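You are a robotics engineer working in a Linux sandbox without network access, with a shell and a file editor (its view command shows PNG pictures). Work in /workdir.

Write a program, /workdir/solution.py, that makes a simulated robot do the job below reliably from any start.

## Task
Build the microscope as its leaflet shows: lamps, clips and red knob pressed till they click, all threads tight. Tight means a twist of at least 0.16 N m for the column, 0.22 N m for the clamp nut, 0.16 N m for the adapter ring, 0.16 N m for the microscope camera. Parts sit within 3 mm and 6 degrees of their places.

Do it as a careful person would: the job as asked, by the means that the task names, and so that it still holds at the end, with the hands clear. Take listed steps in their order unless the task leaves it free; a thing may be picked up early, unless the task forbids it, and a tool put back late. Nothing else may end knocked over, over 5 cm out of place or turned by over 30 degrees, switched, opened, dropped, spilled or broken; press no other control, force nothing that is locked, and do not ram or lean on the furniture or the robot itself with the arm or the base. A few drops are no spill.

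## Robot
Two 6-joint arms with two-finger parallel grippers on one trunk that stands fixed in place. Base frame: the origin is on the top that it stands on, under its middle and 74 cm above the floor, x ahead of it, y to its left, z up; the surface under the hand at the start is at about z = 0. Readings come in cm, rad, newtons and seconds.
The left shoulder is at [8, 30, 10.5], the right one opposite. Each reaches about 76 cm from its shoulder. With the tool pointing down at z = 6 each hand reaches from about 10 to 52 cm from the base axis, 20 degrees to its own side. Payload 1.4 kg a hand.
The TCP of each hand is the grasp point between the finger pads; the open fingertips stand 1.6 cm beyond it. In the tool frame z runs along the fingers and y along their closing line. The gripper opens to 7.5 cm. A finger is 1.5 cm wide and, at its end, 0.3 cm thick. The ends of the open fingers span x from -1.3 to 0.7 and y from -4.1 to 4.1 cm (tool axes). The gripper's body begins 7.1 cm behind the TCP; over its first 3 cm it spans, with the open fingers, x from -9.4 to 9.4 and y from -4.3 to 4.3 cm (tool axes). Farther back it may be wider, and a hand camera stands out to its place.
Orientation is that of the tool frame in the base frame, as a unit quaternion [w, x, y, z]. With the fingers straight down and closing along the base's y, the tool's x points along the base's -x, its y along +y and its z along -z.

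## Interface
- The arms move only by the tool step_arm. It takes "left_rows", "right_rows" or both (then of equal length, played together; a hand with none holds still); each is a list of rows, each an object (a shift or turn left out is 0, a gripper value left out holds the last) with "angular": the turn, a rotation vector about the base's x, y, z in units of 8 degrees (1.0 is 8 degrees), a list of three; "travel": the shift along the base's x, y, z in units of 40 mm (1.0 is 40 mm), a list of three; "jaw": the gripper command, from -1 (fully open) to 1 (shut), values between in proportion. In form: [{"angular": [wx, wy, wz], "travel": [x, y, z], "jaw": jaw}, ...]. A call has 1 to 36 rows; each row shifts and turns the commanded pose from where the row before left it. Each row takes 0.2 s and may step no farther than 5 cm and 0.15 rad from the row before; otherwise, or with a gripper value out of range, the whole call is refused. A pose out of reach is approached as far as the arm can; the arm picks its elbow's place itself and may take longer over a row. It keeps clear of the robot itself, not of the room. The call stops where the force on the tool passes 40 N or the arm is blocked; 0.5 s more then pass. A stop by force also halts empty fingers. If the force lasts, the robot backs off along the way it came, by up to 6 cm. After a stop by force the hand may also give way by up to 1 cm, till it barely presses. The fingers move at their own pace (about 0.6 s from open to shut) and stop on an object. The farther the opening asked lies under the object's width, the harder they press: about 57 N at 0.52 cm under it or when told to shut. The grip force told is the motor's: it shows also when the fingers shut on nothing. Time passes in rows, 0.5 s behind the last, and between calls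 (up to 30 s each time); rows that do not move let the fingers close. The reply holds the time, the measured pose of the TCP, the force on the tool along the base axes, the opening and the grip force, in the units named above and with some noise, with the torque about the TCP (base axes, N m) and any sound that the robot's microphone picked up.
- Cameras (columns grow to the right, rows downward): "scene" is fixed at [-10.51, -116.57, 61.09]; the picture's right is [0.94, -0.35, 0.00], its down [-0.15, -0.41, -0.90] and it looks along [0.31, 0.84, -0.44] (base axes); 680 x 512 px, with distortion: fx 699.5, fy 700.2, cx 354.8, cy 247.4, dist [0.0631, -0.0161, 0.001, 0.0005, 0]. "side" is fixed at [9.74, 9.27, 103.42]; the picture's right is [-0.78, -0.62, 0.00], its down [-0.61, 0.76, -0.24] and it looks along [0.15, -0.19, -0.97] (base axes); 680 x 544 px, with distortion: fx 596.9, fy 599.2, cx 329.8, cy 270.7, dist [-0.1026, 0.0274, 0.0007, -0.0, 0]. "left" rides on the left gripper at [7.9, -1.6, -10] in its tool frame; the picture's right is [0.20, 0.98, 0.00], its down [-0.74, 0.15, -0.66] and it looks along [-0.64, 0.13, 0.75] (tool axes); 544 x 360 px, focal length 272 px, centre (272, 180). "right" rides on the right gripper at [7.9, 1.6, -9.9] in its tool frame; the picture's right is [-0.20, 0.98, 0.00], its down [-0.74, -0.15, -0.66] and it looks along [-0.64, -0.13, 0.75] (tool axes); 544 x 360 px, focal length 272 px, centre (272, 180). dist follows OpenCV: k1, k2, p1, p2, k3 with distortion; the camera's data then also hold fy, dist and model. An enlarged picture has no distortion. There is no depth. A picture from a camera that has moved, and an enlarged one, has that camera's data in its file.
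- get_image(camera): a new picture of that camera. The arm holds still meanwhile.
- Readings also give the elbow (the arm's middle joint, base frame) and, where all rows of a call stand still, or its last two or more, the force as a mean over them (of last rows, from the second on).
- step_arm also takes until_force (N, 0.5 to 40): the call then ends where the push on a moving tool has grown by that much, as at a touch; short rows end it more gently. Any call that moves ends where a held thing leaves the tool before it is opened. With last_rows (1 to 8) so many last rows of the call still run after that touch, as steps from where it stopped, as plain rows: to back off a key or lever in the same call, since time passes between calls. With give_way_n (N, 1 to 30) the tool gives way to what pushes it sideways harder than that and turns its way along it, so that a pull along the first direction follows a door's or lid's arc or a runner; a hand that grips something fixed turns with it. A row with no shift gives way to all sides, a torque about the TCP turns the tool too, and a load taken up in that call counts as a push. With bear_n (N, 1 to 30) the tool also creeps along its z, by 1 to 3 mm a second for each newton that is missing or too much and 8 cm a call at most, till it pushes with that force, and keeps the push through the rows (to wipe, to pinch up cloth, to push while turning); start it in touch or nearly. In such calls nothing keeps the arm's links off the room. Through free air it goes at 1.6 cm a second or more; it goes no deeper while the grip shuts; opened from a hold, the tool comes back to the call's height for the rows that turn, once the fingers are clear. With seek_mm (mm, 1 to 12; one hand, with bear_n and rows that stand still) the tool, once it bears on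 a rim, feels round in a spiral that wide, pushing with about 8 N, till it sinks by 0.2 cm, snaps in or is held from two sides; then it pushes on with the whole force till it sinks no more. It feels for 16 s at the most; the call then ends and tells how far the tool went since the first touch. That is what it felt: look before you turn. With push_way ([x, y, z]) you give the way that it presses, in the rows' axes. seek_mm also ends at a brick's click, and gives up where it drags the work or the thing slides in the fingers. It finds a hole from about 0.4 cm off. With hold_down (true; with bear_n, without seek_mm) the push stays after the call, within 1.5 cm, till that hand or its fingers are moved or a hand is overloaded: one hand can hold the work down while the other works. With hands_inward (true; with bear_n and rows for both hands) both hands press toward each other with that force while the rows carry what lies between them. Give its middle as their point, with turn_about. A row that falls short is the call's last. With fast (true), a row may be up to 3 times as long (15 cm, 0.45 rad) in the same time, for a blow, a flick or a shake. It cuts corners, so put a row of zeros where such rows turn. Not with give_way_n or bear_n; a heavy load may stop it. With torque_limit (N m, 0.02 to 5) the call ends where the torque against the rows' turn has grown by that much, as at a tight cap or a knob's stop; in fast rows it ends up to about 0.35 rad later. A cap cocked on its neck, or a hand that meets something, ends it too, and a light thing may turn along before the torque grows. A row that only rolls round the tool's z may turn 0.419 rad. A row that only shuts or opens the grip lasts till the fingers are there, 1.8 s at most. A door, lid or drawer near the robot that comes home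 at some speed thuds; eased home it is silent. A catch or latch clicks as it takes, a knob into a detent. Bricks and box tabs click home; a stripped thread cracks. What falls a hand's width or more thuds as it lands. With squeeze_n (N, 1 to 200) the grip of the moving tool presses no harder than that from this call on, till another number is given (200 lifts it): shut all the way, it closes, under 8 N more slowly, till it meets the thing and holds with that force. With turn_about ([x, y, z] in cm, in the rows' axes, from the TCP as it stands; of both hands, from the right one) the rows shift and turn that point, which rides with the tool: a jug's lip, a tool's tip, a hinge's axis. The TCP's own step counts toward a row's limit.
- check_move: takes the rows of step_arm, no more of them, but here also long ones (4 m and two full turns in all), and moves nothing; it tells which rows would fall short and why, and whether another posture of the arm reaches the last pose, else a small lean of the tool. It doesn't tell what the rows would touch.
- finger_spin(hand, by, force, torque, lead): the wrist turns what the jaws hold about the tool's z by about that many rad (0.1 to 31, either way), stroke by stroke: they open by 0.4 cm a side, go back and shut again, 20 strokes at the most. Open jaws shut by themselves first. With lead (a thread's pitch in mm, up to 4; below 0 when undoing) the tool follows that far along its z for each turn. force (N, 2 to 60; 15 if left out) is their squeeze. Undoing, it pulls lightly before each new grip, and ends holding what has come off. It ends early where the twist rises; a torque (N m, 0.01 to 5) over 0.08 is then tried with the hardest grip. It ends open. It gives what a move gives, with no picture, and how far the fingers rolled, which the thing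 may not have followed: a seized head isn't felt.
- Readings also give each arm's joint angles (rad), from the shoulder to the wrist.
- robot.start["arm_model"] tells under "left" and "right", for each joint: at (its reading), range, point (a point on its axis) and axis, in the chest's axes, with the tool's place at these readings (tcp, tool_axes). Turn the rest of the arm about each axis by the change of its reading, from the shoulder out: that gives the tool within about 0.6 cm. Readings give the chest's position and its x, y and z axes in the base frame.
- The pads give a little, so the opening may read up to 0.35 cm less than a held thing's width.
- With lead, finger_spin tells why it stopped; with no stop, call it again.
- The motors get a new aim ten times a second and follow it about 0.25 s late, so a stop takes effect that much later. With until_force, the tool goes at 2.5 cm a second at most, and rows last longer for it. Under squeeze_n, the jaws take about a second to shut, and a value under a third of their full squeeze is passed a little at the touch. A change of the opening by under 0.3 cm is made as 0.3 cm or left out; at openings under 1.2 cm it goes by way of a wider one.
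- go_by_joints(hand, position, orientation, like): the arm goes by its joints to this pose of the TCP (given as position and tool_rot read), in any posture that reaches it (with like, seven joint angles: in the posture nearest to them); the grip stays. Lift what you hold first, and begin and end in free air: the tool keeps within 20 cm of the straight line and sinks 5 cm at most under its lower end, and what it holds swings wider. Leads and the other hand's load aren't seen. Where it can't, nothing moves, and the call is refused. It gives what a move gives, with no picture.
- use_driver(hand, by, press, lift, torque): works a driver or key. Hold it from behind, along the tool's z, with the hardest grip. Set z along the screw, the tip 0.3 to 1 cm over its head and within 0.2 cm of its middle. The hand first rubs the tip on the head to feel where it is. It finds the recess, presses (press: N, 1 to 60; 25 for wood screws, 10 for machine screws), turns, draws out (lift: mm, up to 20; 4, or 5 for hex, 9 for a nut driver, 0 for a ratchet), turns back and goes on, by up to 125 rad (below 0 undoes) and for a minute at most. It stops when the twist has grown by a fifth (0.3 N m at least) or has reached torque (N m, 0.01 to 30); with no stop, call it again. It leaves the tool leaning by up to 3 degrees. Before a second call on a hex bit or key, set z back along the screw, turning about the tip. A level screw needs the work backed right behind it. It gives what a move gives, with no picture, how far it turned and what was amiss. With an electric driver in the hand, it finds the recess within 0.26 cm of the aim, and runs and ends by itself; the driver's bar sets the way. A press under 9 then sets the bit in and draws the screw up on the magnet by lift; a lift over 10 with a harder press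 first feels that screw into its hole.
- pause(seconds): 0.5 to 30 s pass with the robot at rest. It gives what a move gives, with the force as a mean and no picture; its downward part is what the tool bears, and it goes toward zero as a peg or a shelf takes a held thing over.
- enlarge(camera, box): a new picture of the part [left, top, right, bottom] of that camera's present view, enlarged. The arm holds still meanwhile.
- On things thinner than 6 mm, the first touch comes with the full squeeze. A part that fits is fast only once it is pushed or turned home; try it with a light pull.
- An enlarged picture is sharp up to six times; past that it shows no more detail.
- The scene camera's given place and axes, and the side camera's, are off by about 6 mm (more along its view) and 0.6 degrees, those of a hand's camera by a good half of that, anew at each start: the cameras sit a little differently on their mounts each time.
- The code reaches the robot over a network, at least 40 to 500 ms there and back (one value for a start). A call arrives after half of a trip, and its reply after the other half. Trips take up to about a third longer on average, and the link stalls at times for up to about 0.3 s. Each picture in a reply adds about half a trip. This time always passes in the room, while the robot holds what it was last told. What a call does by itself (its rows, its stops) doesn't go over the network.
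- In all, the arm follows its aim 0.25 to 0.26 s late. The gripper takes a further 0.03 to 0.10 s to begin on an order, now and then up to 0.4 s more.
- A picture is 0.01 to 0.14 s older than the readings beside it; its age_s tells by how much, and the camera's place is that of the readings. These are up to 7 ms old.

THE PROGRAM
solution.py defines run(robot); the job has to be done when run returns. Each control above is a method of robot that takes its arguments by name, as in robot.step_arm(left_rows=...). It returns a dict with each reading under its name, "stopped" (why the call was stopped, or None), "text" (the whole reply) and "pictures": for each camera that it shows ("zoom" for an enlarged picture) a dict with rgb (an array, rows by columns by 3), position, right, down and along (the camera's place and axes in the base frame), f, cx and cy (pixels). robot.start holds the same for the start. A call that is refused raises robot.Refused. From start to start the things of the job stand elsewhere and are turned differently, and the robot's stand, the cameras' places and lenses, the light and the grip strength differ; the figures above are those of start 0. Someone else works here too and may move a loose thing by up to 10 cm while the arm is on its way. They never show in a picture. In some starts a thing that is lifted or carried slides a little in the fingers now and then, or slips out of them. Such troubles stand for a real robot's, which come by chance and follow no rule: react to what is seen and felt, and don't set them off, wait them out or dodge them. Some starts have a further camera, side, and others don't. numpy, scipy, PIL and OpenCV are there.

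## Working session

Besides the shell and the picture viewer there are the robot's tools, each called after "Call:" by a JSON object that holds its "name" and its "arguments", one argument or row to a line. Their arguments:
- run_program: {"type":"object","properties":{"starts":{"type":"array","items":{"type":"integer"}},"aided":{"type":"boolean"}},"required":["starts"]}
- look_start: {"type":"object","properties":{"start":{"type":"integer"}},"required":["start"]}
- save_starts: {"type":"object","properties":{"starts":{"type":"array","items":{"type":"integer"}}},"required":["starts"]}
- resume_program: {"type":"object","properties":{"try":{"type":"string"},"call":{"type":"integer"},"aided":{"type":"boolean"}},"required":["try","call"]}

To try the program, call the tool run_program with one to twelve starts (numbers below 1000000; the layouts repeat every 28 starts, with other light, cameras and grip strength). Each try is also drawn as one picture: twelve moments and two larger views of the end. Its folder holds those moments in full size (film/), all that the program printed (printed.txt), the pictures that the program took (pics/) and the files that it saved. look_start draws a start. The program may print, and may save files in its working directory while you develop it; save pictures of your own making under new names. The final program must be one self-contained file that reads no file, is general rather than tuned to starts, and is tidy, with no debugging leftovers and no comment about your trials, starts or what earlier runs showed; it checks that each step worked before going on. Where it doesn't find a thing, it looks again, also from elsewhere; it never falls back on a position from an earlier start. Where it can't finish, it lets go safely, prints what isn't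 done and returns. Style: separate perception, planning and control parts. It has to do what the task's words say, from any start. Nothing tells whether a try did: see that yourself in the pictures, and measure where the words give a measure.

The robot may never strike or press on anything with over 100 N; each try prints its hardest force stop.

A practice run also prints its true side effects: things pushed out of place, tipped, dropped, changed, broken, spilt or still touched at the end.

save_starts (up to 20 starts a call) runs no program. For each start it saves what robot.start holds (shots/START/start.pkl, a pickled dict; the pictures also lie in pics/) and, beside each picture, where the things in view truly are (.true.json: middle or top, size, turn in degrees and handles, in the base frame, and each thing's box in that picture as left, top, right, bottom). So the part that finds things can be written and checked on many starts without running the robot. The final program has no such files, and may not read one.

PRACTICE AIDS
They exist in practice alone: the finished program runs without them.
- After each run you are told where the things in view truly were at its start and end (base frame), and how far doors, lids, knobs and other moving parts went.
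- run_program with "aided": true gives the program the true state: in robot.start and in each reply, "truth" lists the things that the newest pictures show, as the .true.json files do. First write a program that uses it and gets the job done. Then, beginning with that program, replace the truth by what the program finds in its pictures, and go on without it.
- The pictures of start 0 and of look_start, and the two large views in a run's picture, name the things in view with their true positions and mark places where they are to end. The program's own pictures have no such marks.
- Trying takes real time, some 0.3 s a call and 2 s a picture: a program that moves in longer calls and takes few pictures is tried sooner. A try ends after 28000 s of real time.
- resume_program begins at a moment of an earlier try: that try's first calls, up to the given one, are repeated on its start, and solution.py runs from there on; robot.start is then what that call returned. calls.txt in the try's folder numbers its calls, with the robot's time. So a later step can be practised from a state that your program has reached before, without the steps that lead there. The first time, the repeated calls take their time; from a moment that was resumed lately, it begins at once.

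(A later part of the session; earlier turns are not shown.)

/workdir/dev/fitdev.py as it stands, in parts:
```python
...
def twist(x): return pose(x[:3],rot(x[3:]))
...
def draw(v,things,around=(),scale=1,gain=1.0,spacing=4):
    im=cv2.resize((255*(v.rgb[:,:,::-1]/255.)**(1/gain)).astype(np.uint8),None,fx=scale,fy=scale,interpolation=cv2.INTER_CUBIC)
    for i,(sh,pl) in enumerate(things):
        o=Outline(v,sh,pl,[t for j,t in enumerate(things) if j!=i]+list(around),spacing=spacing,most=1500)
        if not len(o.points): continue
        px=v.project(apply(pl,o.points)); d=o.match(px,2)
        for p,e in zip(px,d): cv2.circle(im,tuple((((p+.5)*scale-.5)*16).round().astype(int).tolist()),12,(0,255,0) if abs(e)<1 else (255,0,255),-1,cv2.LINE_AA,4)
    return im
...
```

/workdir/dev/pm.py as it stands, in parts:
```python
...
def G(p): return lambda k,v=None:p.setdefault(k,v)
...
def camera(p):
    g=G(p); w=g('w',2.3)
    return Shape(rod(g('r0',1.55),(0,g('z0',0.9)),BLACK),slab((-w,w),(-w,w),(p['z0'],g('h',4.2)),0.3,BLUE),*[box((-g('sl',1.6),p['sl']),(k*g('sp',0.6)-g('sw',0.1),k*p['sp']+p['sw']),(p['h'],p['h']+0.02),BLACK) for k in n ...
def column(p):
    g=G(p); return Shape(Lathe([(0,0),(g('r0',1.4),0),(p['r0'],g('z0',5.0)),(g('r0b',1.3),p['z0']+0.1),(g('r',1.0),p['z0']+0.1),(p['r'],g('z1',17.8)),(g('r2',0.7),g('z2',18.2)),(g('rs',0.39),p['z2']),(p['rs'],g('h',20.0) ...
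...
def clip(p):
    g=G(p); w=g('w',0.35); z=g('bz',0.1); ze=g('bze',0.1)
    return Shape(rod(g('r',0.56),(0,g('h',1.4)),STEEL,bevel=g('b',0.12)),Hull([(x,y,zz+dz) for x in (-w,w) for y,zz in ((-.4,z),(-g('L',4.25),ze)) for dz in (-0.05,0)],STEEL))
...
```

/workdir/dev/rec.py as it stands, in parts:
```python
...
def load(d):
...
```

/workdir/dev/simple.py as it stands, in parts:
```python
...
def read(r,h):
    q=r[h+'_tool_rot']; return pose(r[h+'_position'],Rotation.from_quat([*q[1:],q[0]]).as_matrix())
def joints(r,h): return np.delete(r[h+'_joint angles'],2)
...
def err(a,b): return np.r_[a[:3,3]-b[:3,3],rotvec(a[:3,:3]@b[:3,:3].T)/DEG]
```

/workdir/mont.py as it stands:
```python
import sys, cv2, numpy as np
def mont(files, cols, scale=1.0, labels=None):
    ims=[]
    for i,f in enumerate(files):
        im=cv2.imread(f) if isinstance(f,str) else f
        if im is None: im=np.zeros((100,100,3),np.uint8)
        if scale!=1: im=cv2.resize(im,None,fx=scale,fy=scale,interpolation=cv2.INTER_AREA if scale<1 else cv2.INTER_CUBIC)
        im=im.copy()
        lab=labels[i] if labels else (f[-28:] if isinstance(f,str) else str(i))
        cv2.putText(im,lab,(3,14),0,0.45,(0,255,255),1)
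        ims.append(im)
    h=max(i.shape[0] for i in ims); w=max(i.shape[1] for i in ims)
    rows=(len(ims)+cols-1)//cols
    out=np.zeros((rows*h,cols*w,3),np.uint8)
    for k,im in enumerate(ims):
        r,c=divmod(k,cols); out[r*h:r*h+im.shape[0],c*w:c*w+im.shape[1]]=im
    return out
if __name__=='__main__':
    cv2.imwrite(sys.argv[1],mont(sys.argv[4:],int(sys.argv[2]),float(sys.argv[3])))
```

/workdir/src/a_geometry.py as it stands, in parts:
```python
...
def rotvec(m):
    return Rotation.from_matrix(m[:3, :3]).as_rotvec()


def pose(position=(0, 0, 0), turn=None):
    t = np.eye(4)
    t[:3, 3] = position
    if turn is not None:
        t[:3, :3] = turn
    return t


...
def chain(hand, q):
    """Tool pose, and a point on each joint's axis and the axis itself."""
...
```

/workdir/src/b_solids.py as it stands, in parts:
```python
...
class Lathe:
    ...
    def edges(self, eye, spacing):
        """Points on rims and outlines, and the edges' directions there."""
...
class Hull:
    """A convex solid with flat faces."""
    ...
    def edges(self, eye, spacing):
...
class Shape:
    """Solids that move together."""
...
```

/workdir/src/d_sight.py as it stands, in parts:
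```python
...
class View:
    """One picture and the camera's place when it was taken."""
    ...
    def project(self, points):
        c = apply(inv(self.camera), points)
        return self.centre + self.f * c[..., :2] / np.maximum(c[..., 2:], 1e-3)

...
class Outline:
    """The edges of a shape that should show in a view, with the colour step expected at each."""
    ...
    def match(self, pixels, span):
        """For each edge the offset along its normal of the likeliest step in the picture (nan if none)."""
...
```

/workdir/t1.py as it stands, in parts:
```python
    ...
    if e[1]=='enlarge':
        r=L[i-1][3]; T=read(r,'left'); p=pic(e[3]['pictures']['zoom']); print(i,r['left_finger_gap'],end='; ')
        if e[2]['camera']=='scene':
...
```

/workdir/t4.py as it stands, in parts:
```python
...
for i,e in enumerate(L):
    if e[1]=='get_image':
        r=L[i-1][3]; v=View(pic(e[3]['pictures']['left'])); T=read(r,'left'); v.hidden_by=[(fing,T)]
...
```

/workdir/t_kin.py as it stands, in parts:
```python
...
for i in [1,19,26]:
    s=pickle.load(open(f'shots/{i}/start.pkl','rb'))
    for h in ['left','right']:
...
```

View /workdir/v/a.png

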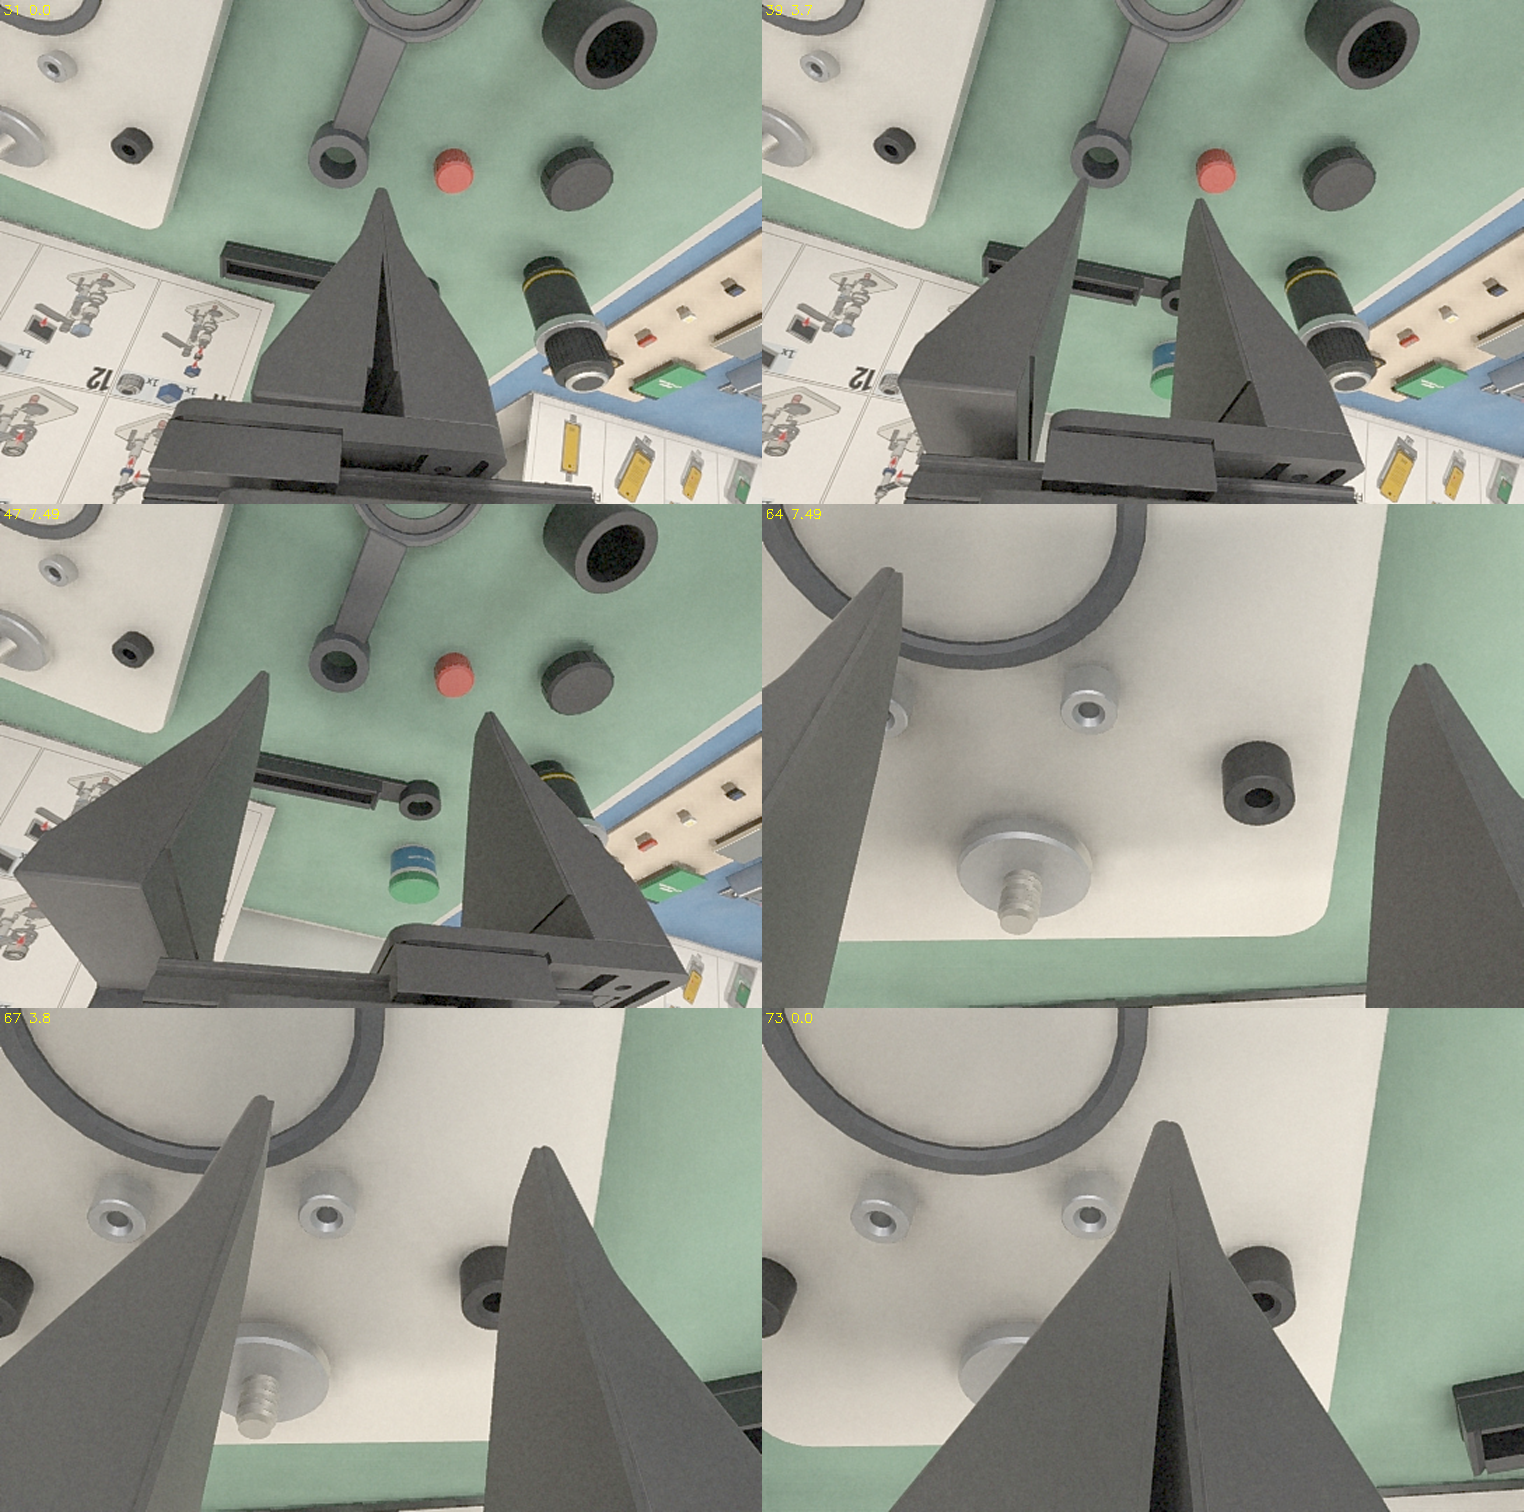

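```bash
cd /workdir; cat > t6.py <<'E'
import sys,time,pickle; sys.path.insert(0,'dev')
from shapefit import *
from pm import G
DARK=(50,50,50)
def corners(p):
    g=G(p); zk=g('zk',-0.8); zt=g('zt',1.6); zb=-5.0
    tip=[(g('xa0',0.55),0,zt),(p['xa0'],g('t0',0.2),zt),(g('xb',-0.55),0,zt),(p['xb'],p['t0'],zt)]
    mid=[(g('xa',0.6),g('ym',0.0),zk),(p['xa'],g('t1',0.55),zk),(g('xc',-2.5),p['ym'],zk),(p['xc'],0.45,zk)]
    rear=[(g('xr',0.7),g('yi',0.25),zb),(p['xr'],g('t2',2.0),zb),(g('xd',-6.5),g('yd',0.25),zb),(p['xd'],1.5,zb)]
    return tip+mid,mid+rear
def fingers(p,gp):
    return Shape(*[Hull((np.array(c)+(0,gp/2,0))*(1,s,1),DARK) for c in corners(p) for s in (-1,1)])
L=load('runs/009_start6'); groups=[]; d=[]
for i,e in enumerate(L):
    if e[1]=='pause': r=e[3]
    if e[1]=='get_image' and e[0]>28 or e[1]=='enlarge' and e[2]['camera']=='left':
        v=View(pic(list(e[3]['pictures'].values())[0])); T=read(r,'left'); d.append((v,r['left_finger_gap'])); X=inv(T)@v.told
groups.append(dict(views=d,X0=X,X=X.copy(),h='left'))
for i in range(0,48,2):
    s=pickle.load(open(f'shots/{i}/start.pkl','rb'))
    for h in SIDE:
        v=View(s['pictures'][h]); X=inv(read(s,h))@v.told; groups.append(dict(views=[(v,7.5)],X0=X,X=X.copy(),h=h))
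p={}; corners(p); keys=list(p); p0=dict(p)
for span in (14,12,9,7,5,4,3,2,2):
    n=len(keys)+6*len(groups); Js=[]; ds=[]; cache={}
    for gi,g in enumerate(groups):
        for v,gp in g['views']:
            if gp not in cache: cache[gp]=(fingers(p,gp),[fingers(dict(p,**{k:p[k]+1e-3}),gp) for k in keys])
            sh,shs=cache[gp]; v.camera=g['X']; pl=np.eye(4); o=Outline(v,sh,pl,most=300)
            k=o.step.any(1)&(o.points[:,2]>-4.2)&(o.points[:,0]>-4.5); o.points,o.normals,o.step=o.points[k],o.normals[k],o.step[k]
            W=o.points; px=v.project(W); dd=o.match(px,span*(v.f/272)**.5); ok=np.isfinite(dd); J=np.zeros((len(W),n))
            eye=v.camera[:3,3]; sp=4*max(np.linalg.norm(sh.middle-eye),5)/v.f
            for k,s2 in enumerate(shs):
                e,t=s2.edges(pl,eye,sp); j=cKDTree(e).query(W)[1]; q=e[j]+t[j]*((W-e[j])*t[j]).sum(1)[:,None]
                J[:,k]=np.clip(((v.project(q)-px)*o.normals).sum(1)/1e-3,-150,150)
            for k in range(6):
                v.camera=g['X']@twist(np.eye(6)[k]*1e-4); J[:,len(keys)+6*gi+k]=((v.project(W)-px)*o.normals).sum(1)/1e-4
            v.camera=g['X']; Js.append(J[ok]); ds.append(dd[ok])
    J=np.vstack(Js); dd=np.concatenate(ds); x=np.zeros(n); Pr=np.r_[np.full(len(keys),4.),np.tile([60,60,30,3e5,3e5,3e5],len(groups))]
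    e=np.r_[[p[k]-p0[k] for k in keys],np.concatenate([np.r_[(inv(g['X0'])@g['X'])[:3,3],rotvec(inv(g['X0'])@g['X'])] for g in groups])]
    for it in range(5):
        w=1/(1+((dd-J@x)/(0.3*span))**2)**2; H=J.T@(J*w[:,None])+np.diag(Pr); x=np.linalg.solve(H,J.T@(w*dd)-Pr*e)
    for k,key in enumerate(keys): p[key]+=x[k]
    for gi,g in enumerate(groups): g['X']=g['X']@twist(x[len(keys)+6*gi:][:6])
    print(span,'inl %.2f med %.2f'%((abs(dd-J@x)<1).mean(),np.median(abs(dd-J@x))),' '.join('%s=%.2f'%kv for kv in p.items()))
for h in SIDE:
    E=np.array([np.r_[(inv(g['X0'])@g['X'])[:3,3],rotvec(inv(g['X0'])@g['X'])/DEG] for g in groups if g['h']==h]); print(h,E.mean(0),E.std(0))
ims=[]
for v,gp in [d[i] for i in (0,4,8,9)]:
    v.camera=groups[0]['X']; ims.append(draw(v,[(fingers(p,gp),np.eye(4))],scale=1.4,gain=1.6))
cv2.imwrite('v/a.png',mont(ims,2))
E
time python t6.py
```

```text
14 inl 0.76 med 0.40 zk=-0.96 zt=1.41 xa0=0.68 t0=0.26 xb=-0.54 xa=0.74 ym=-0.01 t1=0.60 xc=-2.40 xr=0.81 yi=0.16 t2=2.10 xd=-6.46 yd=0.39
12 inl 0.83 med 0.32 zk=-0.93 zt=1.44 xa0=0.66 t0=0.27 xb=-0.56 xa=0.70 ym=0.01 t1=0.61 xc=-2.45 xr=0.83 yi=0.33 t2=2.09 xd=-6.30 yd=0.34
9 inl 0.86 med 0.30 zk=-0.90 zt=1.44 xa0=0.65 t0=0.28 xb=-0.56 xa=0.67 ym=0.03 t1=0.64 xc=-2.49 xr=0.82 yi=0.33 t2=2.10 xd=-6.27 yd=0.33
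7 inl 0.88 med 0.27 zk=-0.89 zt=1.44 xa0=0.65 t0=0.28 xb=-0.55 xa=0.62 ym=0.04 t1=0.68 xc=-2.51 xr=0.78 yi=0.34 t2=2.14 xd=-6.35 yd=0.35
5 inl 0.89 med 0.26 zk=-0.88 zt=1.43 xa0=0.65 t0=0.29 xb=-0.55 xa=0.59 ym=0.04 t1=0.70 xc=-2.52 xr=0.72 yi=0.34 t2=2.22 xd=-6.47 yd=0.38
4 inl 0.90 med 0.25 zk=-0.88 zt=1.43 xa0=0.65 t0=0.29 xb=-0.54 xa=0.57 ym=0.04 t1=0.72 xc=-2.52 xr=0.69 yi=0.34 t2=2.25 xd=-6.50 yd=0.39
3 inl 0.91 med 0.24 zk=-0.87 zt=1.43 xa0=0.65 t0=0.29 xb=-0.54 xa=0.56 ym=0.04 t1=0.73 xc=-2.52 xr=0.70 yi=0.34 t2=2.25 xd=-6.49 yd=0.38
2 inl 0.91 med 0.23 zk=-0.86 zt=1.43 xa0=0.65 t0=0.28 xb=-0.54 xa=0.55 ym=0.05 t1=0.73 xc=-2.51 xr=0.72 yi=0.33 t2=2.23 xd=-6.44 yd=0.37
2 inl 0.91 med 0.23 zk=-0.85 zt=1.43 xa0=0.66 t0=0.28 xb=-0.54 xa=0.55 ym=0.04 t1=0.73 xc=-2.49 xr=0.72 yi=0.33 t2=2.22 xd=-6.42 yd=0.37
left [-0.008 -0.033  0.053 -0.002 -0.002  0.002] [0.137 0.166 0.469 0.02  0.023 0.046]
right [ 0.023  0.029 -0.061 -0.005 -0.004 -0.014] [0.151 0.192 0.344 0.027 0.027 0.044]
real	0m12.490s
user	0m13.712s
sys	0m0.405s
```

View /workdir/v/a.png

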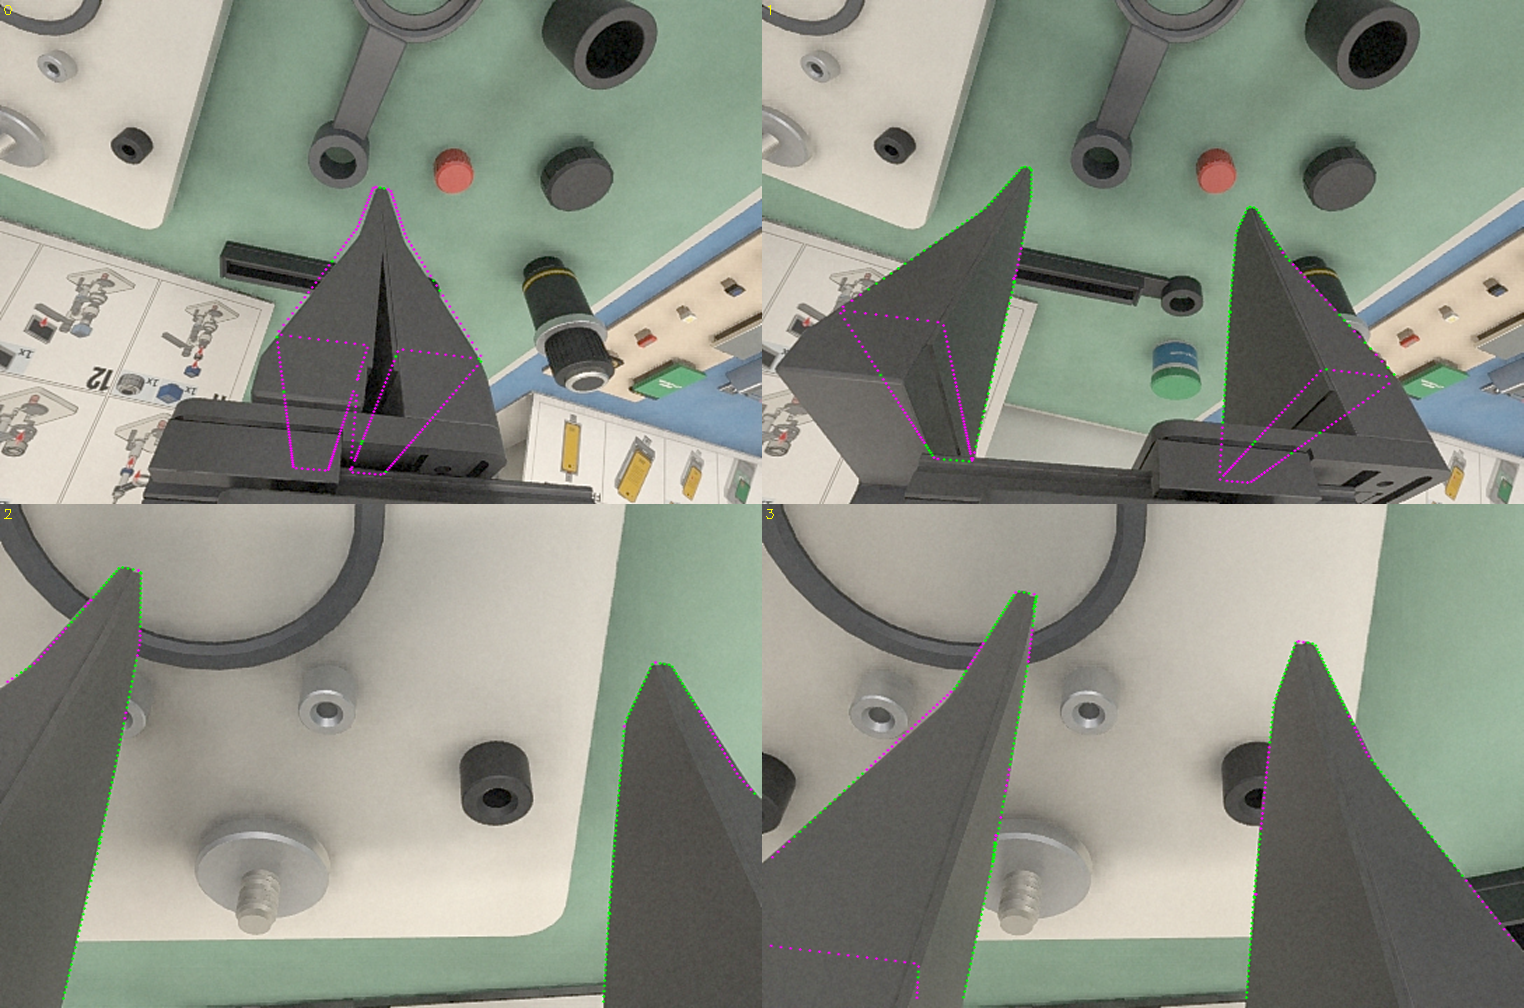

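```bash
cd /workdir; sed -i 's/if e\[1\]==.get_image. and e\[0\]>28 or e\[1\]==.enlarge. and e\[2\]\[.camera.\]==.left.:/if (e[1]=="get_image" and e[0]>28 or e[1]=="enlarge" and e[2]["camera"]=="left") and r["left_finger_gap"]>1:/; s/range(0,48,2)/range(48)/; s/3e5,3e5,3e5/1e5,1e5,1e5/; s/(0,4,8,9)/(0,3,6,7)/' t6.py; python t6.py | tail -3; grep -l sag *.py dev/*.py; cat $(grep -l sag *.py | head -1)
```

```text
2 inl 0.94 med 0.20 zk=-0.84 zt=1.44 xa0=0.61 t0=0.29 xb=-0.57 xa=0.50 ym=0.04 t1=0.73 xc=-2.53 xr=0.68 yi=0.33 t2=2.24 xd=-6.50 yd=0.38
left [ 0.008 -0.025  0.057 -0.008  0.002  0.018] [0.184 0.17  0.437 0.072 0.084 0.115]
right [ 0.028  0.022 -0.062 -0.011 -0.005 -0.021] [0.167 0.194 0.348 0.078 0.091 0.098]
```

```bash
cd /workdir; pgrep -a cat; for f in t1.py t2.py t3.py t4.py t5.py; do echo "== $f $(wc -l < $f)"; head -c 300 $f; done; grep -n -i "grav\|torque" t*.py | head; ls runs; cat runs/006_start2/calls.txt | head -8
```

```text
== t1.py 12
import sys; sys.path.insert(0,'dev')
from meas import *
import glob
d=sorted(glob.glob('runs/*'))[-1]; L=load(d); ims=[]; im2=[]
for i,e in enumerate(L):
    if e[1]=='enlarge':
        r=L[i-1][3]; T=read(r,'left'); p=pic(e[3]['pictures']['zoom']); print(i,r['left_finger_gap'],end='; ')
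        if == t2.py 13
import sys,time,pickle; sys.path.insert(0,'dev')
from shapefit import *
from meas import zooms
p={}; sh=pm.base(p); groups=[]; Z={}
for s in (1,6,27):
    vs=[]
    for cam in ('side','scene'):
        ps,T=zooms(f'runs/007_start{s}',cam); t=T['microscope base']; pl=upright(*t['centre'][:2],0,t['yaw== t3.py 32
import sys,time,pickle; sys.path.insert(0,'dev')
from shapefit import *
Z=pickle.load(open('dev/Z.pkl','rb'))
spec={'knob':('dimmer knob',(0,0,0)),'plate':('stage plate',(0,0,1.5)),'washer':('brass washer',(0,0,1.5)),'collar':('collar',(0,0,0)),'spacer':('spacer tube',(0,0,0)),'ringlight':('ring lig== t4.py 12
import sys,time,pickle; sys.path.insert(0,'dev')
from fitdev import *
d='runs/006_start2'; L=load(d); pl=upright(33.8,-8.3,0,-91*DEG); sh=SHAPES['base']
fing=Shape(*[Hull([(x,s*y,z) for x,y,z in [(-1.3,3.7,1.7),(.8,3.7,1.7),(-1.3,4.2,1.7),(.8,4.2,1.7),(-8,3.7,-7),(-1,3.7,-7),(-8,7.5,-7),(-1,7.5,-7)]== t5.py 25
import sys,time,pickle; sys.path.insert(0,'dev')
from fitdev import *
from scipy.optimize import least_squares
D=[d for i,d in enumerate(pickle.load(open('dev/D.pkl','rb'))) if i!=11]
h='left'
X0=inv(D[0][0])@D[0][1]
def grav(q):
    T,P,A=chain(h,q)
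    coms=[(1,(P[1]+P[2])/2,1.2),(2,(P[2]+P[3])/2,t5.py:7:def grav(q):
t5.py:12:  Q=[joints_for(h,d[0] if basis=='tool' else d[1]@inv(X0)) for d in D]; Gv=[grav(q) for q in Q]
t5.py:14:  for name,use in [('mount+world',(0,0,0,0)),('+offs',(1,0,0,0)),('+grav',(1,1,0,0)),('+gain',(1,0,1,0)),('+grav+gain',(1,1,1,0)),('+grav+back',(1,1,0,1)),('all',(1,1,1,1))]:
t5.py:24:    if basis=='cam' and name in('+offs','+grav','all'): print('   mount',x[6:9],x[9:12]/DEG,'\n   off',x[12:18]/DEG,'grav',x[18:24]/DEG,'\n   gain',x[24:30],'back',x[30:]/DEG)
003_start2
004_start2
006_start2
007_start1
007_start27
007_start6
008_start6
009_start6
1 1.8 s step_arm
2 4.8 s step_arm
3 5.6 s step_arm
4 6.4 s step_arm
5 7.2 s step_arm
6 8.0 s step_arm
7 8.8 s step_arm
8 9.6 s step_arm
```

```bash
cd /workdir; cat t5.py t4.py; python t5.py </dev/null 2>&1 | tail -22
```

```text
import sys,time,pickle; sys.path.insert(0,'dev')
from fitdev import *
from scipy.optimize import least_squares
D=[d for i,d in enumerate(pickle.load(open('dev/D.pkl','rb'))) if i!=11]
h='left'
X0=inv(D[0][0])@D[0][1]
def grav(q):
    T,P,A=chain(h,q)
    coms=[(1,(P[1]+P[2])/2,1.2),(2,(P[2]+P[3])/2,1.0),(3,P[3],0.45),(4,P[4],0.4),(5,P[4]+5*T[:3,2],0.6)]
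    return np.array([sum(A[j]@np.cross(c-P[j],-m*9.81*EZ)/100 for k,c,m in coms if k>=j) for j in range(6)])
for basis in ('tool','cam'):
  Q=[joints_for(h,d[0] if basis=='tool' else d[1]@inv(X0)) for d in D]; Gv=[grav(q) for q in Q]
  dq=[np.sign(Q[i]-Q[i-1]) for i in range(len(Q))]
  for name,use in [('mount+world',(0,0,0,0)),('+offs',(1,0,0,0)),('+grav',(1,1,0,0)),('+gain',(1,0,1,0)),('+grav+gain',(1,1,1,0)),('+grav+back',(1,1,0,1)),('all',(1,1,1,1))]:
    def res(x,pr=True):
        o=[]
        for q,g,d,s in zip(Q,Gv,D,dq):
            qq=q+use[0]*x[12:18]+use[1]*x[18:24]*g+use[2]*x[24:30]*(q-Q[0])+use[3]*x[30:36]*s
            C=twist(x[:6])@chain(h,qq)[0]@X0@twist(x[6:12]); o.append(err(C,d[2]))
        o=np.array(o)
        return np.r_[(o*[1,1,1,.35,.35,.35]).ravel()/0.03,x[:6]/[1,1,.02,.001,.001,.01],x[6:12]/[.3,.3,.3,.006,.006,.006],x[12:]/0.05] if pr else o
    s=least_squares(res,np.zeros(36)); x=s.x
    print(basis,name,res(x,False).std(0))
    if basis=='cam' and name in('+offs','+grav','all'): print('   mount',x[6:9],x[9:12]/DEG,'\n   off',x[12:18]/DEG,'grav',x[18:24]/DEG,'\n   gain',x[24:30],'back',x[30:]/DEG)
print(np.array(Q).std(0),np.array(Gv).mean(0),np.array(Gv).std(0))
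import sys,time,pickle; sys.path.insert(0,'dev')
from fitdev import *
d='runs/006_start2'; L=load(d); pl=upright(33.8,-8.3,0,-91*DEG); sh=SHAPES['base']
fing=Shape(*[Hull([(x,s*y,z) for x,y,z in [(-1.3,3.7,1.7),(.8,3.7,1.7),(-1.3,4.2,1.7),(.8,4.2,1.7),(-8,3.7,-7),(-1,3.7,-7),(-8,7.5,-7),(-1,7.5,-7)]],BLACK) for s in(-1,1)],box((-9,-1),(-9,9),(-12,-6.5),BLACK))
ims=[]; D=[]
for i,e in enumerate(L):
    if e[1]=='get_image':
        r=L[i-1][3]; v=View(pic(e[3]['pictures']['left'])); T=read(r,'left'); v.hidden_by=[(fing,T)]
        sc=align(v,sh,pl,40); a=fit_cam(v,sh,pl); print(i,round(sc,2),round(a[0],2),round(a[1],2),err(v.camera,v.told),err(v.camera@inv(v.told)@T,T)[:3],(inv(T)@v.told)[:3,3],r['left_joint angles']-np.insert(joints_for('left',T),2,0))
        ims.append(draw(v,[(sh,pl)])); D.append((T,v.told,v.camera,a[0],L[i-2]))
pickle.dump(D,open('dev/D.pkl','wb'))
cv2.imwrite('v/a.png',mont(ims,6,.55))
tool +grav [0.084 0.035 0.046 0.091 0.093 0.14 ]
tool +gain [0.072 0.039 0.046 0.106 0.09  0.105]
tool +grav+gain [0.069 0.041 0.043 0.089 0.09  0.106]
tool +grav+back [0.052 0.04  0.04  0.089 0.091 0.086]
tool all [0.05  0.041 0.037 0.086 0.092 0.083]
cam mount+world [0.106 0.064 0.067 0.175 0.137 0.145]
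cam +offs [0.09  0.042 0.053 0.095 0.086 0.13 ]
   mount [-0.036 -0.07  -0.787] [0.404 0.072 0.118] 
   off [-0.564 -0.04   0.913  0.415 -0.18  -1.424] grav [0. 0. 0. 0. 0. 0.] 
   gain [0. 0. 0. 0. 0. 0.] back [0. 0. 0. 0. 0. 0.]
cam +grav [0.087 0.038 0.043 0.074 0.091 0.131]
   mount [-0.03  -0.154 -0.7  ] [0.224 0.06  0.105] 
   off [-0.56  -0.708 -0.631  0.656 -0.159 -1.413] grav [-0.     0.064  0.288  0.217  2.129  0.   ] 
   gain [0. 0. 0. 0. 0. 0.] back [0. 0. 0. 0. 0. 0.]
cam +gain [0.076 0.041 0.045 0.094 0.083 0.106]
cam +grav+gain [0.071 0.042 0.041 0.074 0.086 0.108]
cam +grav+back [0.052 0.041 0.037 0.08  0.086 0.08 ]
cam all [0.049 0.042 0.036 0.078 0.086 0.076]
   mount [-0.06  -0.096 -0.736] [0.248 0.073 0.127] 
   off [-0.576  0.635 -1.874  0.713 -0.29  -1.396] grav [ 0.    -0.011  0.391  0.723  0.191  0.   ] 
   gain [ 0.     0.01   0.005  0.011 -0.006  0.001] back [-0.121 -0.027  0.001 -0.01  -0.03  -0.033]
[0.093 0.136 0.221 0.249 0.228 0.557] [ 0.     9.053  5.124  0.355 -0.038 -0.   ] [0.    0.846 0.176 0.161 0.061 0.   ]
```

```bash
cd /workdir
python - <<'E' </dev/null
import sys; sys.path.insert(0,'dev')
from fitdev import *
L=load('runs/006_start2'); A=[];B=[];C=[]
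for i,e in enumerate(L):
    if e[1]=='get_image':
        r=L[i-1][3]; v=View(pic(e[3]['pictures']['left'])); T=read(r,'left'); F=chain('left',joints(r,'left'))[0]
        A.append(err(inv(F)@T,np.eye(4))); B.append(err(inv(F)@v.told,pose((0,0,0),(inv(F)@v.told)[:3,:3] if 0 else np.eye(3)))); C.append(err(inv(T)@v.told,np.eye(4)))
print(r['left_joint angles'],r['left_position'],r['left_tool_rot'],v.told[:3,3])
for X in (A,B,C): print(np.mean(X,0),np.std(X,0))
print(np.array(A)[:8])
import pickle
for i in range(28):
    s=pickle.load(open(f'shots/{i}/start.pkl','rb')); print(i,np.round(s['right_position'],0),np.round(s['left_position'],0),end=';')
E
```

```text
(no output)
```

```bash
cd /workdir; cat > t1.py <<'E'
import sys; sys.path.insert(0,'dev')
from fitdev import *
L=load('runs/006_start2'); A=[];B=[];C=[]
for i,e in enumerate(L):
    if e[1]=='get_image':
        r=L[i-1][3]; v=View(pic(e[3]['pictures']['left'])); T=read(r,'left'); F=chain('left',joints(r,'left'))[0]
        A.append(err(inv(F)@T,np.eye(4))); B.append(err(inv(F)@v.told,np.eye(4))); C.append(err(inv(T)@v.told,np.eye(4)))
print(r['left_joint angles'],r['left_position'],r['left_tool_rot'],v.told[:3,3])
for X in (A,B,C): print(np.mean(X,0),np.std(X,0))
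print(np.array(A)[:8])
import pickle
for i in range(28):
    s=pickle.load(open(f'shots/{i}/start.pkl','rb')); print(i,*np.round(s['right_position'],0).astype(int),end='; ')
E
python t1.py
```

```text
[0.976, 0.223, 0.0, 1.676, 0.737, 2.037, 0.461] [33.57, -0.53, 11.9] [0.33, 0.184, 0.926, 0.007] [21.26  1.65 14.76]
[-0.005  0.003  0.007  0.014  0.004  0.012] [0.021 0.033 0.026 0.069 0.062 0.051]
[  7.856  -1.707 -10.036 -34.322 -27.929  74.63 ] [0.052 0.03  0.032 0.048 0.067 0.044]
[  7.862  -1.715 -10.043 -34.339 -27.92   74.623] [0.045 0.022 0.023 0.055 0.055 0.053]
[[-0.002 -0.021 -0.052  0.037 -0.058  0.055]
 [ 0.002 -0.017  0.016  0.135  0.058 -0.042]
 [ 0.03   0.025  0.014  0.044 -0.021 -0.042]
 [-0.001  0.005  0.035 -0.07   0.064 -0.02 ]
 [ 0.014 -0.053  0.006  0.101 -0.074  0.004]
 [ 0.011  0.054  0.019 -0.034  0.048 -0.037]
 [-0.005 -0.028 -0.015  0.014  0.035  0.093]
 [ 0.005 -0.048  0.04   0.047  0.063  0.076]]
0 40 -30 13; 1 19 -62 12; 2 19 -62 11; 3 40 -30 12; 4 39 -22 12; 5 38 -40 13; 6 39 -22 12; 7 30 -30 13; 8 39 -22 12; 9 40 -30 12; 10 40 -30 12; 11 39 -22 12; 12 38 -22 13; 13 31 -30 13; 14 31 -30 13; 15 19 -63 12; 16 40 -30 13; 17 31 -30 13; 18 39 -22 12; 19 16 -54 13; 20 39 -22 13; 21 39 -22 13; 22 39 -30 13; 23 40 -30 12; 24 40 -30 12; 25 19 -63 12; 26 40 -23 15; 27 39 -22 12; 
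```

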